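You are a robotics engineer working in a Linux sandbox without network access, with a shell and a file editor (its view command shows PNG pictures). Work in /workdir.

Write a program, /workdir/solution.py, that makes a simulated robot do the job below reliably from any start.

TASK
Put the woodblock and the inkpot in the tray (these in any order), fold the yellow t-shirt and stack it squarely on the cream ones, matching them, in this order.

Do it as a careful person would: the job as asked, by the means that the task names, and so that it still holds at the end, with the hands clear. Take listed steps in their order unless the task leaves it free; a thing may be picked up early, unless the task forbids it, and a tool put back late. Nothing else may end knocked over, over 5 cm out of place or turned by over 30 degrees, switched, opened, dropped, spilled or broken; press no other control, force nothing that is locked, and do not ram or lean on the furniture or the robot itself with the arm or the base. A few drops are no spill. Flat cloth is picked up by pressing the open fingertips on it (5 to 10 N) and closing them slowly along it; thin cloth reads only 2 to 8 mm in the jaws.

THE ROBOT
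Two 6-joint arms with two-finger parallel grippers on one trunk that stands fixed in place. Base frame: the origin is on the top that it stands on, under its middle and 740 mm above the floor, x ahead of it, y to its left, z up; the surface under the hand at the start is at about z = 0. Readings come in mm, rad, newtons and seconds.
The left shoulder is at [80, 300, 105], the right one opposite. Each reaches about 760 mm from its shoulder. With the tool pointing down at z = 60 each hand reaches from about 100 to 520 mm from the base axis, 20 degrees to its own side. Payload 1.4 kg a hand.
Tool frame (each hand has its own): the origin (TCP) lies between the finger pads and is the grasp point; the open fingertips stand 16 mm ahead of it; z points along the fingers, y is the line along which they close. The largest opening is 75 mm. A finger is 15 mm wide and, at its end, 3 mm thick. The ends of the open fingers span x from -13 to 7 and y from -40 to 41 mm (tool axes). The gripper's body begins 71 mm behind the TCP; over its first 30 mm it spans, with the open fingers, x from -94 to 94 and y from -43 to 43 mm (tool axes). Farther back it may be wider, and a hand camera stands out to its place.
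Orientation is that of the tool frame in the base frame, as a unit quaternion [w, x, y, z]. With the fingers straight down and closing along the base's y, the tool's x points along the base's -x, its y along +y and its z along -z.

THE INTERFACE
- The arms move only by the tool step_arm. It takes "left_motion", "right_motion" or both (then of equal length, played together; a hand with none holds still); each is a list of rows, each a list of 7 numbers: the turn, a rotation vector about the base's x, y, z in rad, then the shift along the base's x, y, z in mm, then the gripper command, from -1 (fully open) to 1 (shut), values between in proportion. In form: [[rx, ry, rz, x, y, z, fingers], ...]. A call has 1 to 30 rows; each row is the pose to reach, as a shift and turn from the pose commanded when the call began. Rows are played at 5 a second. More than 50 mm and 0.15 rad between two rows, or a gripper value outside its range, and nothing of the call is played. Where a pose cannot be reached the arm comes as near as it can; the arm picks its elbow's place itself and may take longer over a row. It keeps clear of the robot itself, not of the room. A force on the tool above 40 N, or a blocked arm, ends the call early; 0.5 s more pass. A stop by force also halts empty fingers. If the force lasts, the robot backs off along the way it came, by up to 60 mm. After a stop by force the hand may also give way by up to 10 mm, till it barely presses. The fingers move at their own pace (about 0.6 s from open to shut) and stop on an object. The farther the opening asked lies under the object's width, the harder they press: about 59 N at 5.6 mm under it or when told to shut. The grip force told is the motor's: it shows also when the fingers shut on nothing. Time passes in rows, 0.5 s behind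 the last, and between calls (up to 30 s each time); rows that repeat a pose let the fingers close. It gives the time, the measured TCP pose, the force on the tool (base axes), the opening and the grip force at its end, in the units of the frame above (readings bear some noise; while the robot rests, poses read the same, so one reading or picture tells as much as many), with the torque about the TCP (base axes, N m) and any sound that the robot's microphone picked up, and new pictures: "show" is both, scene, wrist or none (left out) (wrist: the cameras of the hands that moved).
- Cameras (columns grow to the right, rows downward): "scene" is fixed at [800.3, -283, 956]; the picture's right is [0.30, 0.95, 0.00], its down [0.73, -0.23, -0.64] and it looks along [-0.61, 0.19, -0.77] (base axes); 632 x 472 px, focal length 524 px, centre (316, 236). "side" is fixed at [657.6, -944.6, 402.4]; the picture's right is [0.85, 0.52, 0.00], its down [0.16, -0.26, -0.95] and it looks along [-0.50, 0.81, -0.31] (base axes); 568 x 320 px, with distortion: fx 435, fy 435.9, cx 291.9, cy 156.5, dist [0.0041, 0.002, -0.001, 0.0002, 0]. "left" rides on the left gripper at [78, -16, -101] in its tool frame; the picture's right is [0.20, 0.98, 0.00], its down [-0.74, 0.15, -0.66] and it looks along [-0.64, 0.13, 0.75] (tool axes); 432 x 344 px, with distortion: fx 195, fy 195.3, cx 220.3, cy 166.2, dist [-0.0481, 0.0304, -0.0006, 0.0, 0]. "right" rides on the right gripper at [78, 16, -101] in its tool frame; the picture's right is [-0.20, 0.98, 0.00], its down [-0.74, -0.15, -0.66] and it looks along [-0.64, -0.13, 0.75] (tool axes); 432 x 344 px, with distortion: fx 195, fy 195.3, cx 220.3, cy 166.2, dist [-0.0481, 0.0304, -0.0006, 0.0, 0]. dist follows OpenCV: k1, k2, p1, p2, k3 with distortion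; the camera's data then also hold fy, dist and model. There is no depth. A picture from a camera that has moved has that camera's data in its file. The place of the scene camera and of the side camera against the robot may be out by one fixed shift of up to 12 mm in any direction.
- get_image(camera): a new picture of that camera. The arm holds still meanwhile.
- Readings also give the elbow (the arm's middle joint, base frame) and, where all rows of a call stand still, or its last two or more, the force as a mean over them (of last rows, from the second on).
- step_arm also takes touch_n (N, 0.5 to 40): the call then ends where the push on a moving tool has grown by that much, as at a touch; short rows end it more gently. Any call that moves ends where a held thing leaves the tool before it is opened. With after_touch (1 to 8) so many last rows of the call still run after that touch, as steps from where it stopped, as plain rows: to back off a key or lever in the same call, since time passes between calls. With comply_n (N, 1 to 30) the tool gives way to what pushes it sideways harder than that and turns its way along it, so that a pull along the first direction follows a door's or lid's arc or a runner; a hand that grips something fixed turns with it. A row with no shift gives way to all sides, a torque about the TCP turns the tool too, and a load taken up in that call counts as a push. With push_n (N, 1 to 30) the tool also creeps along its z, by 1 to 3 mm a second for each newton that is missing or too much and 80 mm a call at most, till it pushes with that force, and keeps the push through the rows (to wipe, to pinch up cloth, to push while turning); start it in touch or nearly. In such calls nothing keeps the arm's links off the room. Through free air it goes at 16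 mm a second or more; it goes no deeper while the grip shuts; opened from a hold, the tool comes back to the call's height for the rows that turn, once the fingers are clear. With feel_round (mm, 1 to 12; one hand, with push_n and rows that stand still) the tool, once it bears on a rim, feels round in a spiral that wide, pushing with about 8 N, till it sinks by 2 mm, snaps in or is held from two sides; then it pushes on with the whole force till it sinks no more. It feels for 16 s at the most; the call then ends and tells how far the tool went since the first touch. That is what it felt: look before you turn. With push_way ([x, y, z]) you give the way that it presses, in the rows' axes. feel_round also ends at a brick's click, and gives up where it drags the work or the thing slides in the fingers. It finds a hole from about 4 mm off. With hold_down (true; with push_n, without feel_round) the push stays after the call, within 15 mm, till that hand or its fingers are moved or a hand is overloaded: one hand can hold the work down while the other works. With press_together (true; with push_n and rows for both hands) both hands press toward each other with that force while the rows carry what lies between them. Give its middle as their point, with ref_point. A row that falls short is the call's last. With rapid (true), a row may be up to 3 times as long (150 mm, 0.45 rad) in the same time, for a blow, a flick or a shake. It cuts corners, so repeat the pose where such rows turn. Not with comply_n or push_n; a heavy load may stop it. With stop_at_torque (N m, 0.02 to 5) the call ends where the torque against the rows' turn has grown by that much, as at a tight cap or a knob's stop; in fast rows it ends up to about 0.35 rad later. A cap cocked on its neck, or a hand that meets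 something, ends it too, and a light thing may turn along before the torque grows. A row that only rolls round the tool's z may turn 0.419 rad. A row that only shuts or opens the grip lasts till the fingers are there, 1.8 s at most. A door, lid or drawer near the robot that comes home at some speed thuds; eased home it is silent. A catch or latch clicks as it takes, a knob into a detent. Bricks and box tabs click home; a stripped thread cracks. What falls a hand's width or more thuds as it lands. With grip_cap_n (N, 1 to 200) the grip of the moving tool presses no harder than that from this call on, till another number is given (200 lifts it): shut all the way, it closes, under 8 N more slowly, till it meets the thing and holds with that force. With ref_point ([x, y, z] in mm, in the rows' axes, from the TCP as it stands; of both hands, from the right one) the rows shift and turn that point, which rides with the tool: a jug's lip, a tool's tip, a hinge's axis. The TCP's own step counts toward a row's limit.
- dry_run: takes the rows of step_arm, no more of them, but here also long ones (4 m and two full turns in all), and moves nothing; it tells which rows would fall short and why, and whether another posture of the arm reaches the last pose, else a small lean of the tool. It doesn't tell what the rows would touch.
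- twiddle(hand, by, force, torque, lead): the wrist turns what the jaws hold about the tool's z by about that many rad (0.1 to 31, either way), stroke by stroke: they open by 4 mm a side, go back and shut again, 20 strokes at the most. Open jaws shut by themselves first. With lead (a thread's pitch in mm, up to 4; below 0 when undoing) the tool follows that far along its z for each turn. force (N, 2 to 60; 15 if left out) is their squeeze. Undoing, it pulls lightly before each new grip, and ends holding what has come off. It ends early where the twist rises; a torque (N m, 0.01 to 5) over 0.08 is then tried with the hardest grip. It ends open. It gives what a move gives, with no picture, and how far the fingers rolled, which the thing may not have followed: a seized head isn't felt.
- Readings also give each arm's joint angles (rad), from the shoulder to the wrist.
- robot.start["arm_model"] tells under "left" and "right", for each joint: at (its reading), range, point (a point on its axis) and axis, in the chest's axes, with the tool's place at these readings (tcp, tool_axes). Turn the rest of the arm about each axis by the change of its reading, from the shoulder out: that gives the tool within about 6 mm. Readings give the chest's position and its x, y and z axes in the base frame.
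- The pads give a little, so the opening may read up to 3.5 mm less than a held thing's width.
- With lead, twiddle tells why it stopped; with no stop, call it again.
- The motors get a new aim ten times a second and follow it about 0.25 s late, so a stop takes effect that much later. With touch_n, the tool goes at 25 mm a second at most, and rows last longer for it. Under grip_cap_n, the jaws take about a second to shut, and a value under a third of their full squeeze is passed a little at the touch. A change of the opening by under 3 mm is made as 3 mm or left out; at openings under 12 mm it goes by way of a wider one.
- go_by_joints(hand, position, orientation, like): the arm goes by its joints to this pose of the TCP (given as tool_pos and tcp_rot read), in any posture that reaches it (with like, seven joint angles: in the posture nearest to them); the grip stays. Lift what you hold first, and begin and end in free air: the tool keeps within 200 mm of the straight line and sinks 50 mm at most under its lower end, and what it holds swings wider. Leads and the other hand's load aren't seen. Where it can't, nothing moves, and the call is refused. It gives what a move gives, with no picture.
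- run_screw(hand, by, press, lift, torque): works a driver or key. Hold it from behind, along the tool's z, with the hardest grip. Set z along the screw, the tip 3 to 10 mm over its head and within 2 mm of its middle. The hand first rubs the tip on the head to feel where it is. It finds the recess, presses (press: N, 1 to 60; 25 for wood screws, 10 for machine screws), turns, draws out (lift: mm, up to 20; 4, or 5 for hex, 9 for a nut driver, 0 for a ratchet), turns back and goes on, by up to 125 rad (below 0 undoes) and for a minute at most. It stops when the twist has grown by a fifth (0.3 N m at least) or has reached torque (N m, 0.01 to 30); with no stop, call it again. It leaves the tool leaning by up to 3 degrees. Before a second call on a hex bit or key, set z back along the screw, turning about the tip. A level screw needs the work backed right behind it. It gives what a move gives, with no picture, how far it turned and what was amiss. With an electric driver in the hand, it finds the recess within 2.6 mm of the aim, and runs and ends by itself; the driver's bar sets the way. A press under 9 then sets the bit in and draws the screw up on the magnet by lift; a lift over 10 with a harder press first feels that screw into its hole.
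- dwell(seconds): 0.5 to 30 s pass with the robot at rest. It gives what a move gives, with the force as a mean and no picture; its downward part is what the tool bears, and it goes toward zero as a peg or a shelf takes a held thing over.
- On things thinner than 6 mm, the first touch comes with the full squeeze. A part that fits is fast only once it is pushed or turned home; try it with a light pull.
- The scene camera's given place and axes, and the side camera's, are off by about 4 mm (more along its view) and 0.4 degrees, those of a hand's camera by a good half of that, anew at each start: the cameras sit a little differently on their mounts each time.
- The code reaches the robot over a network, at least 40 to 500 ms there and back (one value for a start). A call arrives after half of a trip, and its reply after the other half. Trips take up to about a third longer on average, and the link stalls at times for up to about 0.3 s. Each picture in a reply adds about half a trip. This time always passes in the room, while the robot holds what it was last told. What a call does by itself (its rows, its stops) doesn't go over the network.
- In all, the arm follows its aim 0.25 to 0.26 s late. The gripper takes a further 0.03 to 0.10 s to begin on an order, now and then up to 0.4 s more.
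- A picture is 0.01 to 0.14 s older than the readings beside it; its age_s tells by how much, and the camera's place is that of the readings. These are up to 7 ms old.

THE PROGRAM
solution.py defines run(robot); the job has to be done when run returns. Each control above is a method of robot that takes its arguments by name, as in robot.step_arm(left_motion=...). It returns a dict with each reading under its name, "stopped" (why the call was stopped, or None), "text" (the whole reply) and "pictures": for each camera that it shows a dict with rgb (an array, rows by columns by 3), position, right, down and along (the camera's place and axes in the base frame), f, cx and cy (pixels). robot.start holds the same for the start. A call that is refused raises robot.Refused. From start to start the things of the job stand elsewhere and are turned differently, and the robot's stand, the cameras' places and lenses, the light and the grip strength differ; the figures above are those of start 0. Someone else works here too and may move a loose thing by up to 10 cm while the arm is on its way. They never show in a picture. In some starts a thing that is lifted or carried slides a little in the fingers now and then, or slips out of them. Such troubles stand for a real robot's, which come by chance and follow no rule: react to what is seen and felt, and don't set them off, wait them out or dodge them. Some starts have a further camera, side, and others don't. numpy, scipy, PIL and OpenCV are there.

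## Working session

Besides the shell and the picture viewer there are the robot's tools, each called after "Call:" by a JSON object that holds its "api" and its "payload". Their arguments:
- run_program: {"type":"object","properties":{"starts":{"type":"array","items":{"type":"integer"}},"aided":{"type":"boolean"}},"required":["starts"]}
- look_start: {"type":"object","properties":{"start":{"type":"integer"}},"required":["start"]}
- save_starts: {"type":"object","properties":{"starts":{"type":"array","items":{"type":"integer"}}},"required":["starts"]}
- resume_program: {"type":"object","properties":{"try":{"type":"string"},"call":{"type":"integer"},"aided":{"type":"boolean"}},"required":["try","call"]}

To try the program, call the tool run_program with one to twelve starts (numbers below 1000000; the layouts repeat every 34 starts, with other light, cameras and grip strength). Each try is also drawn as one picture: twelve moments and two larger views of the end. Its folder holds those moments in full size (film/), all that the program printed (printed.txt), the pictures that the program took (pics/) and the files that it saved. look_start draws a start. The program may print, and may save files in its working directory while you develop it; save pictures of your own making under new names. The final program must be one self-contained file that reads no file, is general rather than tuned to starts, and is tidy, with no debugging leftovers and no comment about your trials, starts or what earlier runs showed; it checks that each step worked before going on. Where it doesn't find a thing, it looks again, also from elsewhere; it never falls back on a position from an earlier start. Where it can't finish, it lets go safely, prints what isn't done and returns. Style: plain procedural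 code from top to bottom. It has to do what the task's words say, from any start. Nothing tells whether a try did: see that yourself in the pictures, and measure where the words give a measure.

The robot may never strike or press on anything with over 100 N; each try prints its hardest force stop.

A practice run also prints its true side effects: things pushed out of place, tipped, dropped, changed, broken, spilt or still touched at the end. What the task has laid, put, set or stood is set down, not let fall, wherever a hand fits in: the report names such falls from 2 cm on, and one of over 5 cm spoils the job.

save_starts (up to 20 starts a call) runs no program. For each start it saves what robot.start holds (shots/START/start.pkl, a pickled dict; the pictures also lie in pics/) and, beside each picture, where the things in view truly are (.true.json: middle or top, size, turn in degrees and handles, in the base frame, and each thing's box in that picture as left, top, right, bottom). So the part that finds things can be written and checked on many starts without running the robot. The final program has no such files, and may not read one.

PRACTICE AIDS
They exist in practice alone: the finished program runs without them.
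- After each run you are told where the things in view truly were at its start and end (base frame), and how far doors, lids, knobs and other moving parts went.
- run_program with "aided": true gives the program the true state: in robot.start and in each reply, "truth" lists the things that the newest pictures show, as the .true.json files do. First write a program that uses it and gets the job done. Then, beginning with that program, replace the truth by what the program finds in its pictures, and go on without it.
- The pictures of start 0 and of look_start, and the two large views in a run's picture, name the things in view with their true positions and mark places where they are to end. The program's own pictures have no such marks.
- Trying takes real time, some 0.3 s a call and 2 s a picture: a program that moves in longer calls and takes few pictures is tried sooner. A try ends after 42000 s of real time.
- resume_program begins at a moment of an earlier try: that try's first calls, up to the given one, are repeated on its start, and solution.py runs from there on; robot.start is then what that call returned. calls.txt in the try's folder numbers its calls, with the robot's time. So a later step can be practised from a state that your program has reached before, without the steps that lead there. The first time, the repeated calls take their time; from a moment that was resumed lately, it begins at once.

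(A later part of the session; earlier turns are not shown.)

View /workdir/pics/m1.png

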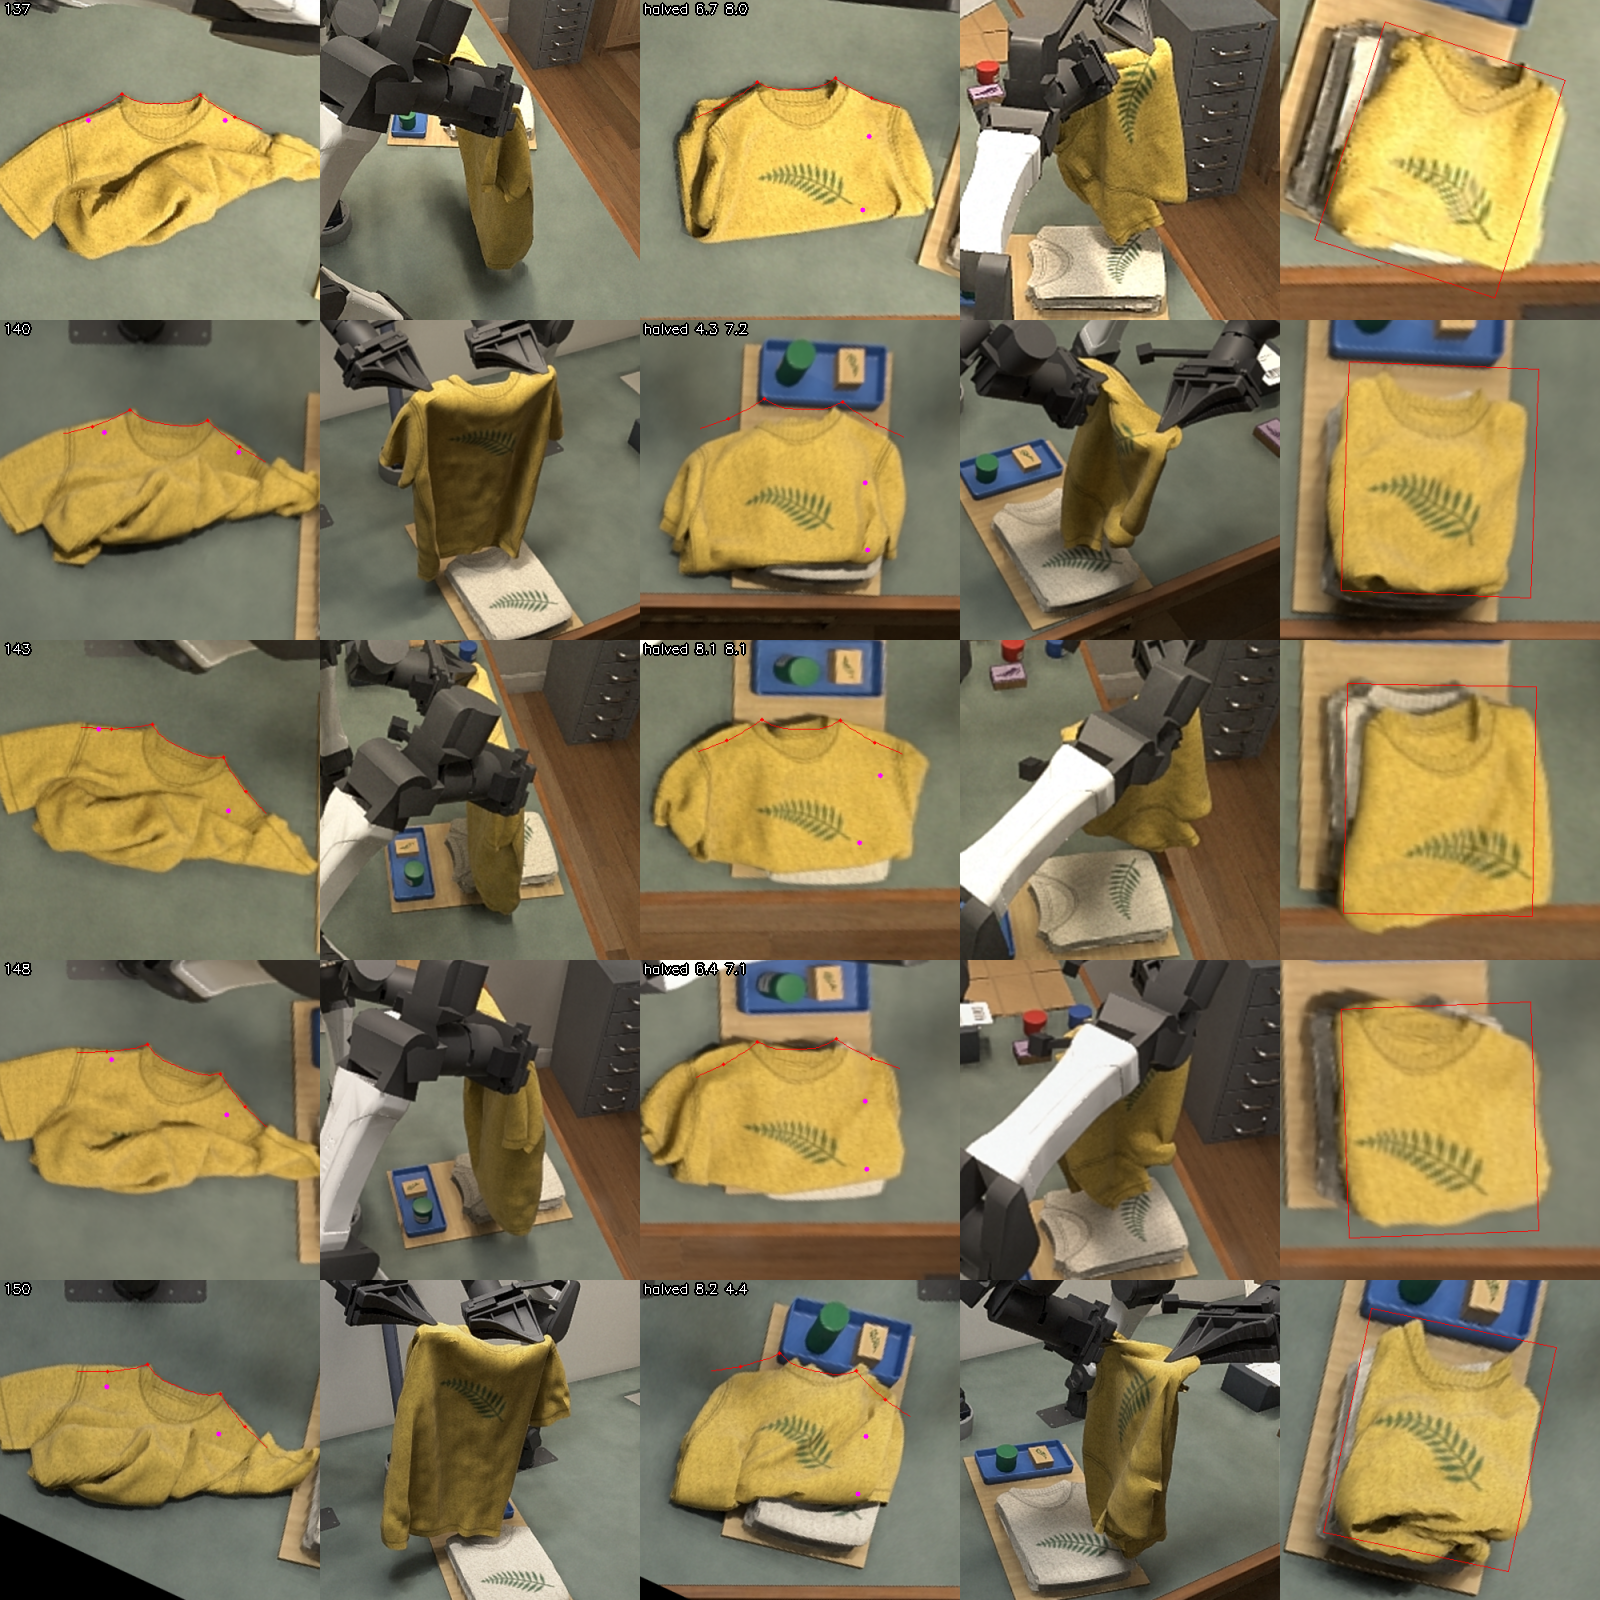

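View /workdir/pics/m.png

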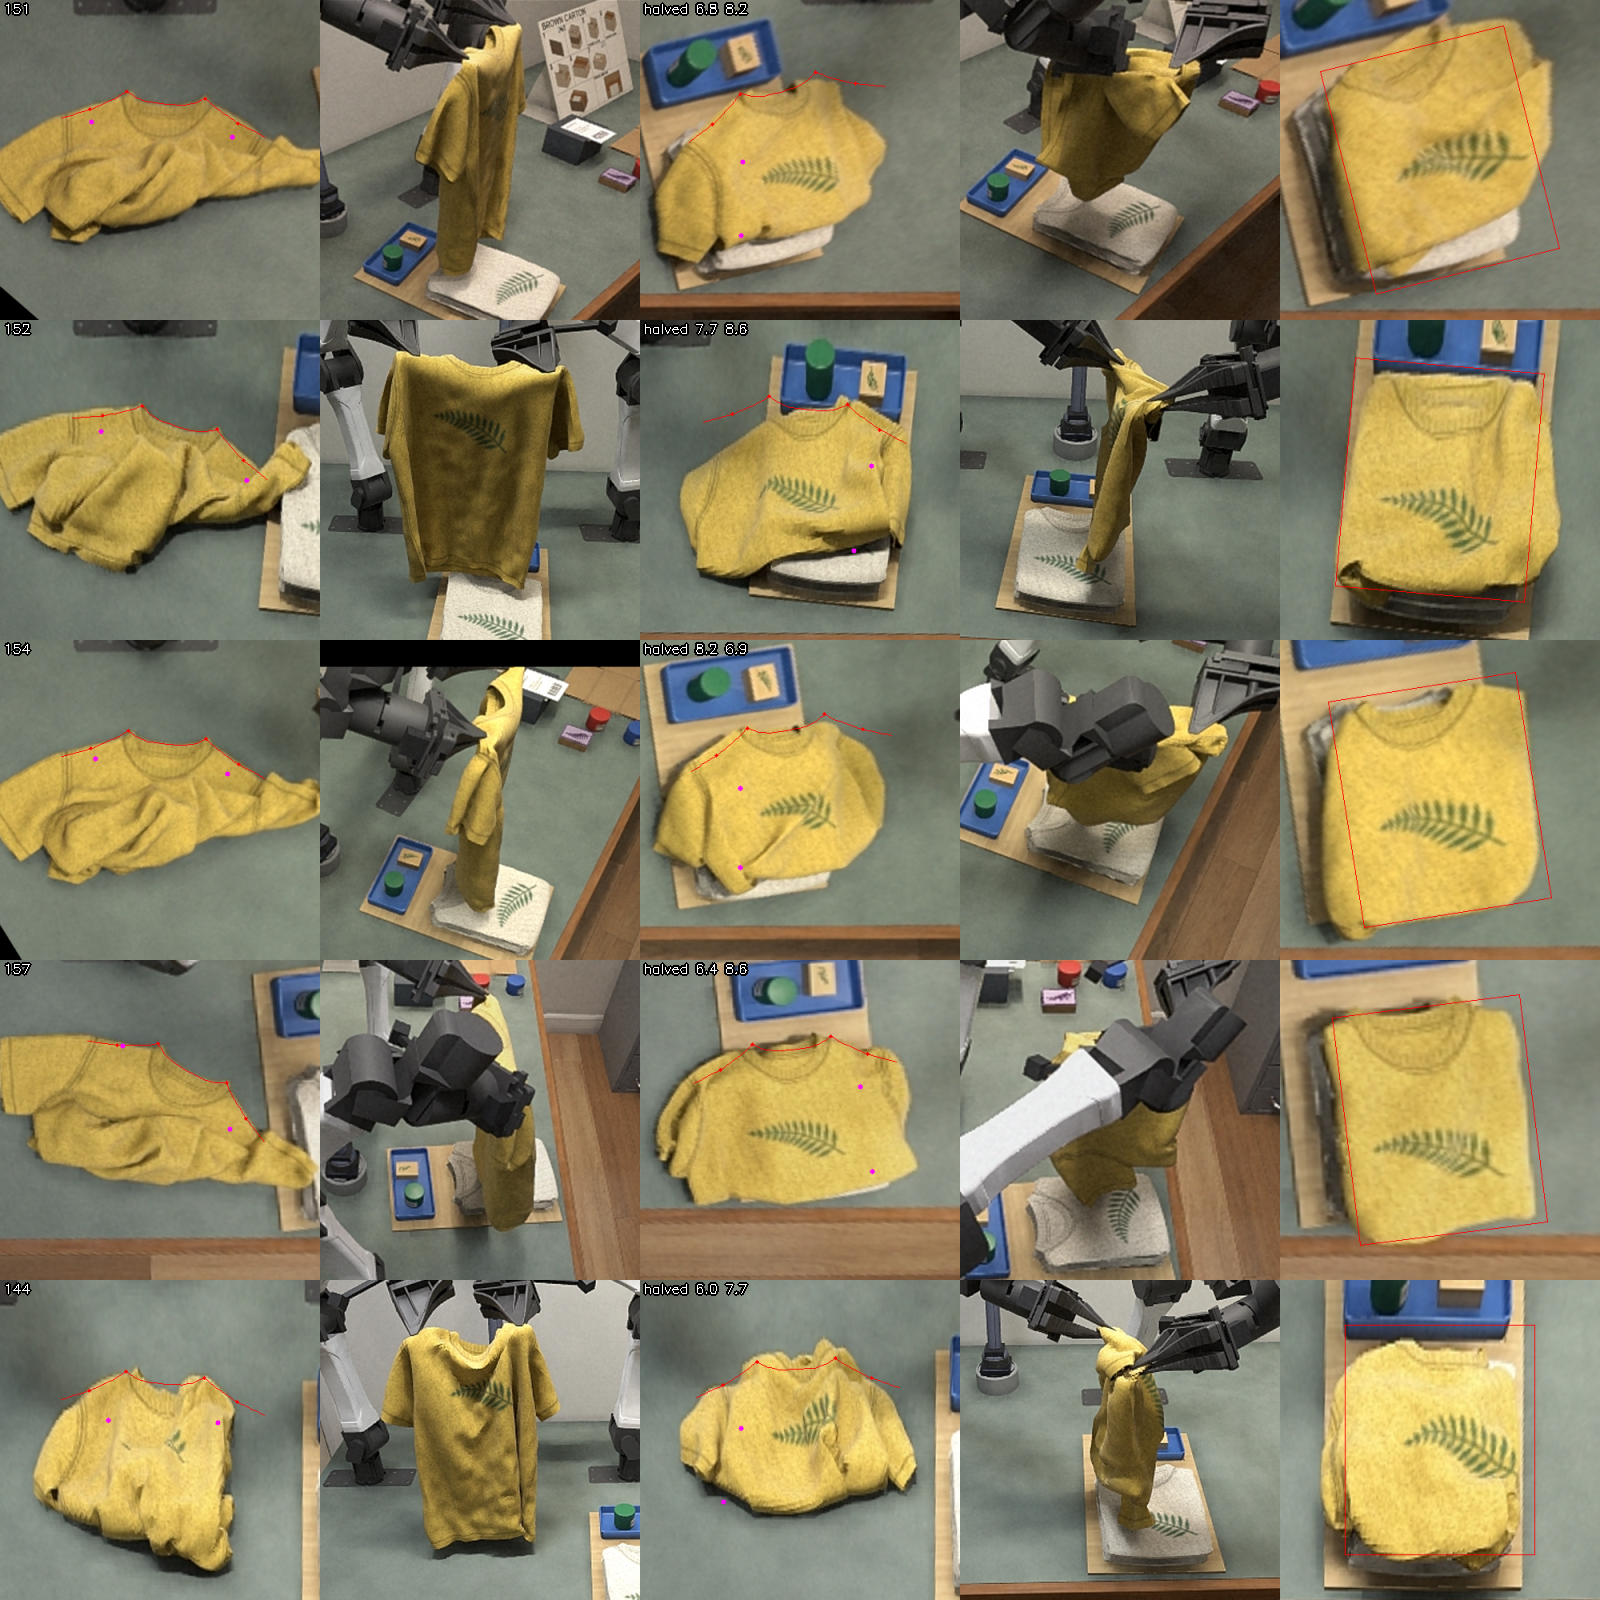

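```bash
cd /workdir; grep -n "SHOULDER\|HEM\|LENGTH" dev/src008/e_shirt.py | head -20; sed -n '/^def fold_in_half/,/^def take_side/p' dev/src008/e_shirt.py; cat dev/t7.py; cat dev/r.sh; cat dev/lab.py
```

```text
5:SHOULDER, FOLD_LINE = 115.0, 95.0
6:HEM, LENGTH = 37.0, 222.0
58:    places = [(*placed(pile, -LENGTH / 2, -side * shift), pile[2], PILE_TOP, side, (SHIFT - shift) / 50)
60:    places += [(*placed((360, min(pile[1] - 290, -20), -12), -LENGTH / 2, 0), -12, 0.0, 1, 1)]
63:        for hand, place in side_places(LENGTH, side).items():
75:    spots = {hand: shoulder_point(shirt, collar, across) for hand, across in zip(HANDS, (SHOULDER, -SHOULDER))}
94:    hang = together(target, places, yaws, [(HEM + 5, 0, top + 405)])
98:    carry(together(target, places, yaws, [(HEM + 20, 0, top + 362), (LENGTH + 40, 0, top + 172)]), SPEED, wait=1, show="scene")
99:    back = together(target, places, yaws, [(LENGTH + 30, 0, top + 166), (below + 18, 0, z + 28)])
110:    shirt = see_shirt((*placed(place, LENGTH / 2, 0), place[2]), 280, 360, z + 10)
115:    length = np.nanmedian(lengths + [LENGTH])
def fold_in_half(target, z):
    """Hangs the shirt from its shoulders and lays it down at target, its lower half under its chest."""
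    line = tip_of("left") - tip_of("right")
    half = np.linalg.norm(line[:2]) / 2 + 4
    below = np.interp(half - 4, EDGE_ACROSS, EDGE_BELOW) + 5
    top = z + 48 - below
    yaws = {hand: here(hand)[3] + target[2] + 90 - heading_of(line) for hand in HANDS}
    places = {"left": (0, half), "right": (0, -half)}
    hang = together(target, places, yaws, [(HEM + 5, 0, top + 405)])
    rise = {hand: [(*tip_of(hand)[:2], 90), (370, tip_of(hand)[1], 400), (370, hang[hand][0][1], top + 420)]
            for hand in HANDS}
    carry({hand: rise[hand] + hang[hand] for hand in HANDS}, 300, wait=3, show="scene")
    carry(together(target, places, yaws, [(HEM + 20, 0, top + 362), (LENGTH + 40, 0, top + 172)]), SPEED, wait=1, show="scene")
    back = together(target, places, yaws, [(LENGTH + 30, 0, top + 166), (below + 18, 0, z + 28)])
    leans = best_grips({hand: grip_options(hand, back[hand][-1][:3], [(yaws[hand], 0)]) for hand in HANDS})[2]
    carry(back, SPEED, leans=leans)
    carry(together(target, places, yaws, [(below, 0, z + 8)]), 100, leans=leans, show="wrist")
    line = (*(tip_of("left") + tip_of("right"))[:2] / 2, heading_of(tip_of("left") - tip_of("right")) - 90)
    let_go(HANDS)
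    return np.array([*placed(line, -below, 0), line[2]])


def take_side(place, z, side):
"""C-direct: half fold on the pile, then the side folds"""
from lab import *
import sys,os
MAT=[(15,.5,.6),(12,.6,.6),(17,.4,.8),(13,.8,.4)];mi=int(sys.argv[1]);material(*MAT[mi]);px,py=400,0
def run(f,pts,v=220):
    """f(*pt)->(tip left, tip right, rotvec deg)"""
    pts=np.array(pts,float);d=np.r_[0,np.cumsum(np.linalg.norm(np.diff(pts,axis=0),axis=1)+1e-3)];n=int(d[-1]/v*30)+1
    Q=np.stack([np.interp(np.r_[np.zeros(5),np.linspace(0,d[-1],n),np.full(5,d[-1])],d,pts[:,k]) for k in range(pts.shape[1])],1)
    Q=np.stack([np.convolve(Q[:,k],np.ones(6)/6,'valid') for k in range(Q.shape[1])],1)
    for q in Q:
        o=f(*q)
        for k,h in enumerate('lr'):
            H=HANDS[h];H['R']=Rot.from_rotvec(np.radians(o[2])).as_matrix()@H['R0'];H['p']=A3(*o[k])-16*H['R'][:,2]
        tick()
def grab(l,r,w):
    pinch(l,r,w=w)
    for H in HANDS.values(): H['R0']=H['R']
def half(v=135,sh=-40,s0=20,far=262,zf=182,end=44,sp=220,ins=8):
    f='/tmp/H%d_%d_%d.npy'%(mi,v,ins);x=px-114;u=np.interp(v,[56,142,246],[0,42,122])+ins
    world(2000,(-900,0,0));flat((x,py+sh),0);wait(.3);grab((x+u,py+sh+v,0),(x+u,py+sh-v,0),32)
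    F=lambda s,z,t:((x+s,py+sh+v+3,z),(x+s,py+sh-v-3,z),(0,-t,0))
    run(F,[(u,0,0),(200,300,30),(150,480,55),(s0-30,480,55)],350);world(2000,(px,py,0));wait(1.2);shot('hang','b',520)
    z0=48+440-u-14
    run(F,[(s0-30,480,55),(s0-15,z0+10,55),(s0,z0-5,55),(far,48+zf,30),(far,45+zf,30),(end+12,48+22,0),(end,48+8,0)],sp);let();wait(.3);shot('half','t',480)
    hem=[at(440,k)[0]-x for k in(-160,-88,0,88,160)];print('  hem',np.round(hem),'neck',round(at(0,56)[0]-x),'fold',round(X[:,0].max()-x),'top',round(X[:,2].max()-48))
def sides(sn=66,sf=27,v=88,w=45,pts=None,sp=200,sd=1):
    x0,x1=at(0,56)[0],X[abs(X[:,1]-py)<60,0].max();yc=(at(0,56)[1]+at(0,-56)[1])/2+sd*v;m=(x0+x1)/2
    grab((x1-sf,yc,90),(x0+sn,yc,90),w);xf,xn=x1-sf-m+px,x0+sn-m+px
    F=lambda s,z,t=0:((xf+2,py+sd*s,48+z),(xn-2,py+sd*s,48+z),(0,-t,0));y0=sd*(yc-py)
    run(F,[(y0,0),(y0-20,100),(0,300),(90,350)],300);wait(1);shot('hang2','y',450)
    run(F,[(90,350)]+(pts or [(70,319),(-105,168),(-105,164),(78,22),(82,12)]),sp);let();wait(.3)
if __name__=='__main__':
  for k,(a,b) in enumerate(eval(sys.argv[2])):
    half(**a);sides(**b);shot(str(k),'tx',330);print(mi,k,fmt(judge((px,py))))
  done(5,'/tmp/o%d.png'%(mi%2))
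#!/bin/bash
# r.sh script "args0" "args1"
cd /workdir/dev; (eval "python3 $1 $2" >/tmp/a.txt 2>&1 & eval "python3 $1 $3" >/tmp/b.txt 2>&1; wait); cat /tmp/a.txt /tmp/b.txt
python3 -c "
import cv2,numpy as np
a=[cv2.imread('/tmp/o%d.png'%k) for k in (0,1)];w=max(x.shape[1] for x in a)
cv2.imwrite('/workdir/pics/m.png',np.vstack([np.pad(x,((0,0),(0,w-x.shape[1]),(0,0))) for x in a]))"
"""strategy bench: two point-like hands on the local shirt"""
from cloth import *
import cloth
from mont import mont
from scipy.spatial.transform import Rotation as Rot
from kin import *
A3=lambda *a:np.array(a,float)
def tool(yaw,tilt=0): return Rz(np.radians(yaw))@Ry(-np.radians(tilt))@DOWN
HANDS={h:dict(p=A3(0,0,900),R=DOWN,at=[]) for h in 'lr'};IMS=[];LAB=[];EXTRA=[None]
def boxtris(c,h,yaw,col):
    v=np.array([[x,y,z] for x in(-1,1) for y in(-1,1) for z in(-1,1)])*h@Rz(np.radians(yaw)).T+c
    f=[(1,3,7,5,1),(0,1,3,2,.7),(4,5,7,6,.8),(0,1,5,4,.6),(2,3,7,6,.75)]
    return np.array([v[[q[0],q[k],q[k+1]]] for q in f for k in(1,2)]),np.array([np.array(col)*q[4] for q in f for k in(1,2)])
def world(front=530,pile=(380,30,0)):
    B=[((front-1000,0,-50),(1000,2000,50),0,15,F[0]),((pile[0],pile[1],22),(114,94,26),pile[2],8,F[1])]
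    boxes(B);t=[boxtris(B[0][0],B[0][1],0,(120,150,125)),boxtris(B[1][0],B[1][1],B[1][3-1],(235,230,220))];EXTRA[0]=(np.vstack([x[0] for x in t]),np.vstack([x[1] for x in t]))
def tick():
    k=0
    for H in HANDS.values():
        for t,w,q,cur in H['at']:
            new=H['p']+H['R']@q;AT[k]=4*t;AW[k]=[*w,1/(w@w)];AP[k,:3]=cur;AV[k,:3]=(new-cur)/50;cur[:]=new;k+=1
    K[2]=k;advance(5)
def wait(s):
    for _ in range(round(s*30)): tick()
def go(l=None,r=None,v=250,dl=None,dr=None):
    """straight moves; dl, dr: rotation vectors (deg)"""
    G={h:(HANDS[h]['p'].copy(),HANDS[h]['R'],A3(*p),np.radians(d if d is not None else [0,0,0])) for h,p,d in(('l',l,dl),('r',r,dr)) if p is not None}
    n=int(max(np.linalg.norm(g[2]-g[0]) for g in G.values())/v*30)+3;s=0
    ts=np.convolve(np.r_[np.zeros(4),np.arange(1,n+1)/n,np.ones(4)],np.ones(5)/5,'valid')
    for s in ts:
        for h,(p0,R0,p1,d) in G.items(): HANDS[h]['p']=p0+(p1-p0)*s;HANDS[h]['R']=Rot.from_rotvec(d*s).as_matrix()@R0
        tick()
def pinch(l=None,r=None,w=45,layers=99):
    """l, r: (x, y, heading of closing line)"""
    J=[]
    for h,a in(('l',l),('r',r)):
        if a is None: continue
        R=tool(a[2]-90);p=A3(a[0],a[1],0);hs=hits(p);z0=hs[-1][0]-1 if hs else 0;p[2]=z0+16;HANDS[h].update(p=p,R=R,at=[])
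        for x in(-6,5):
            for s in(-1,0,1):
                c=p+R@[x,s*w/2,0];hs=hits(c)[:layers];n=len(hs)
                for k,(z,t,wt) in enumerate(hs):
                    cur=A3(c[0],c[1],z);q0=R.T@(cur-p);m=n-1-k
                    q1=A3(x,s*(1.6+2.2*m),16-1.5-2*m) if s else A3(x,0,16-w/2+1-2.2*m)
                    HANDS[h]['at'].append([t,wt,q0.copy(),cur]);J.append((HANDS[h]['at'][-1],q0,q1,A3(x,s*w/2,16-1.2-2.1*m),s))
    for u in np.arange(1,7)/6:
        for a,q0,q1,qp,s in J: a[2][:]=q0+(qp-q0)*u
        tick()
    for u in np.arange(1,25)/24:
        for a,q0,q1,qp,s in J: a[2][:]=qp+(q1-qp)*(u if s else np.sqrt(1-(1-u)**2))
        tick()
def let(hs='lr'):
    for h in hs: HANDS[h]['at']=[]
    wait(.8)
def shot(tag,kind='t',mm=650):
    c=(X[:,:3].min(0)+X[:,:3].max(0))/2
    for k in kind: IMS.append(view(c,*{'t':((0,0,-1),(-1,0,0)),'o':((-1,.6,-.55),(0,0,1)),'b':((1,-.5,-.4),(0,0,1)),'x':((-1,0,-.12),(0,0,1)),'y':((0,1,-.12),(0,0,1)),'n':((1,0,-.12),(0,0,1))}[k],mm=mm,n=320,extra=EXTRA[0]));LAB.append(tag)
def done(cols=6,out='/workdir/pics/m.png'): mont(IMS,out,cols,320,LAB)
def at(u,v): return X[near(u,v),:3].astype(float)
def save(f): np.save(f,X)
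def load(f): X[:]=np.load(f);V[:]=0
def height(c,yaw=0,n=200):
    """height map (2 mm cells, rows along the axis) and the u,v,face seen there"""
    R=Rz(np.radians(yaw))
    def project(A): A=(A-[c[0],c[1],0])@R;return np.stack([n/2+A[:,1]/2,n/2+A[:,0]/2,(A[:,2]+1000)/1000],1)
    _,m,z=draw(project,A3(c[0],c[1],5000),n,n);t=IB[:n*n].reshape(n,n,4)[...,2].astype(int)*m
    return np.where(m,z*1000-1000,0),m,UVT[t]
def judge(c,yaw=0,z0=48):
    z,m,uv=height(c,yaw);r,k=np.nonzero(m);x,y=(r-100)*2.,(k-100)*2.;inner=cv2.erode(m.astype(np.uint8),np.ones((15,15)))>0
    g=np.hypot(*np.gradient(z,2));A=(X[:,:3]-[c[0],c[1],0])@Rz(np.radians(yaw));nk=(A[near(0,60)]+A[near(0,-60)])/2
    ys=[y[(x>a)&(x<a+30)] for a in(-90,60)]
    return dict(W=np.ptp(y),L=np.ptp(x),y0=y.min(),y1=y.max(),x0=x.min(),x1=x.max(),wn=np.ptp(ys[0]),wf=np.ptp(ys[1]),fill=100*m.sum()*4/np.ptp(x)/np.ptp(y),neck=nk[1]-(y.min()+y.max())/2,top=z.max()-z0,med=np.median(z[m])-z0,sd=z[inner].std(),steep=100*(g[inner]>.58).mean())
def fmt(d): return ' '.join('%s %.0f'%kv for kv in d.items())
def path(f,pts,v=200):
    """smooth run through (s,z) points; f(s,z)->(left,right)"""
    pts=np.array(pts,float);d=np.r_[0,np.cumsum(np.linalg.norm(np.diff(pts[:,:2],axis=0),axis=1)+1e-3)];n=int(d[-1]/v*30)+1
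    Q=np.stack([np.interp(np.r_[np.zeros(5),np.linspace(0,d[-1],n),np.full(5,d[-1])],d,pts[:,k]) for k in range(pts.shape[1])],1)
    Q=np.stack([np.convolve(Q[:,k],np.ones(6)/6,'valid') for k in range(Q.shape[1])],1);R0={h:HANDS[h]['R'] for h in 'lr'}
    for q in Q:
        o=f(*q)
        for k,h in enumerate('lr'):
            HANDS[h]['p']=A3(*o[k])
            if len(o)>2: HANDS[h]['R']=Rot.from_rotvec(np.radians(o[2])).as_matrix()@R0[h]
        tick()
```

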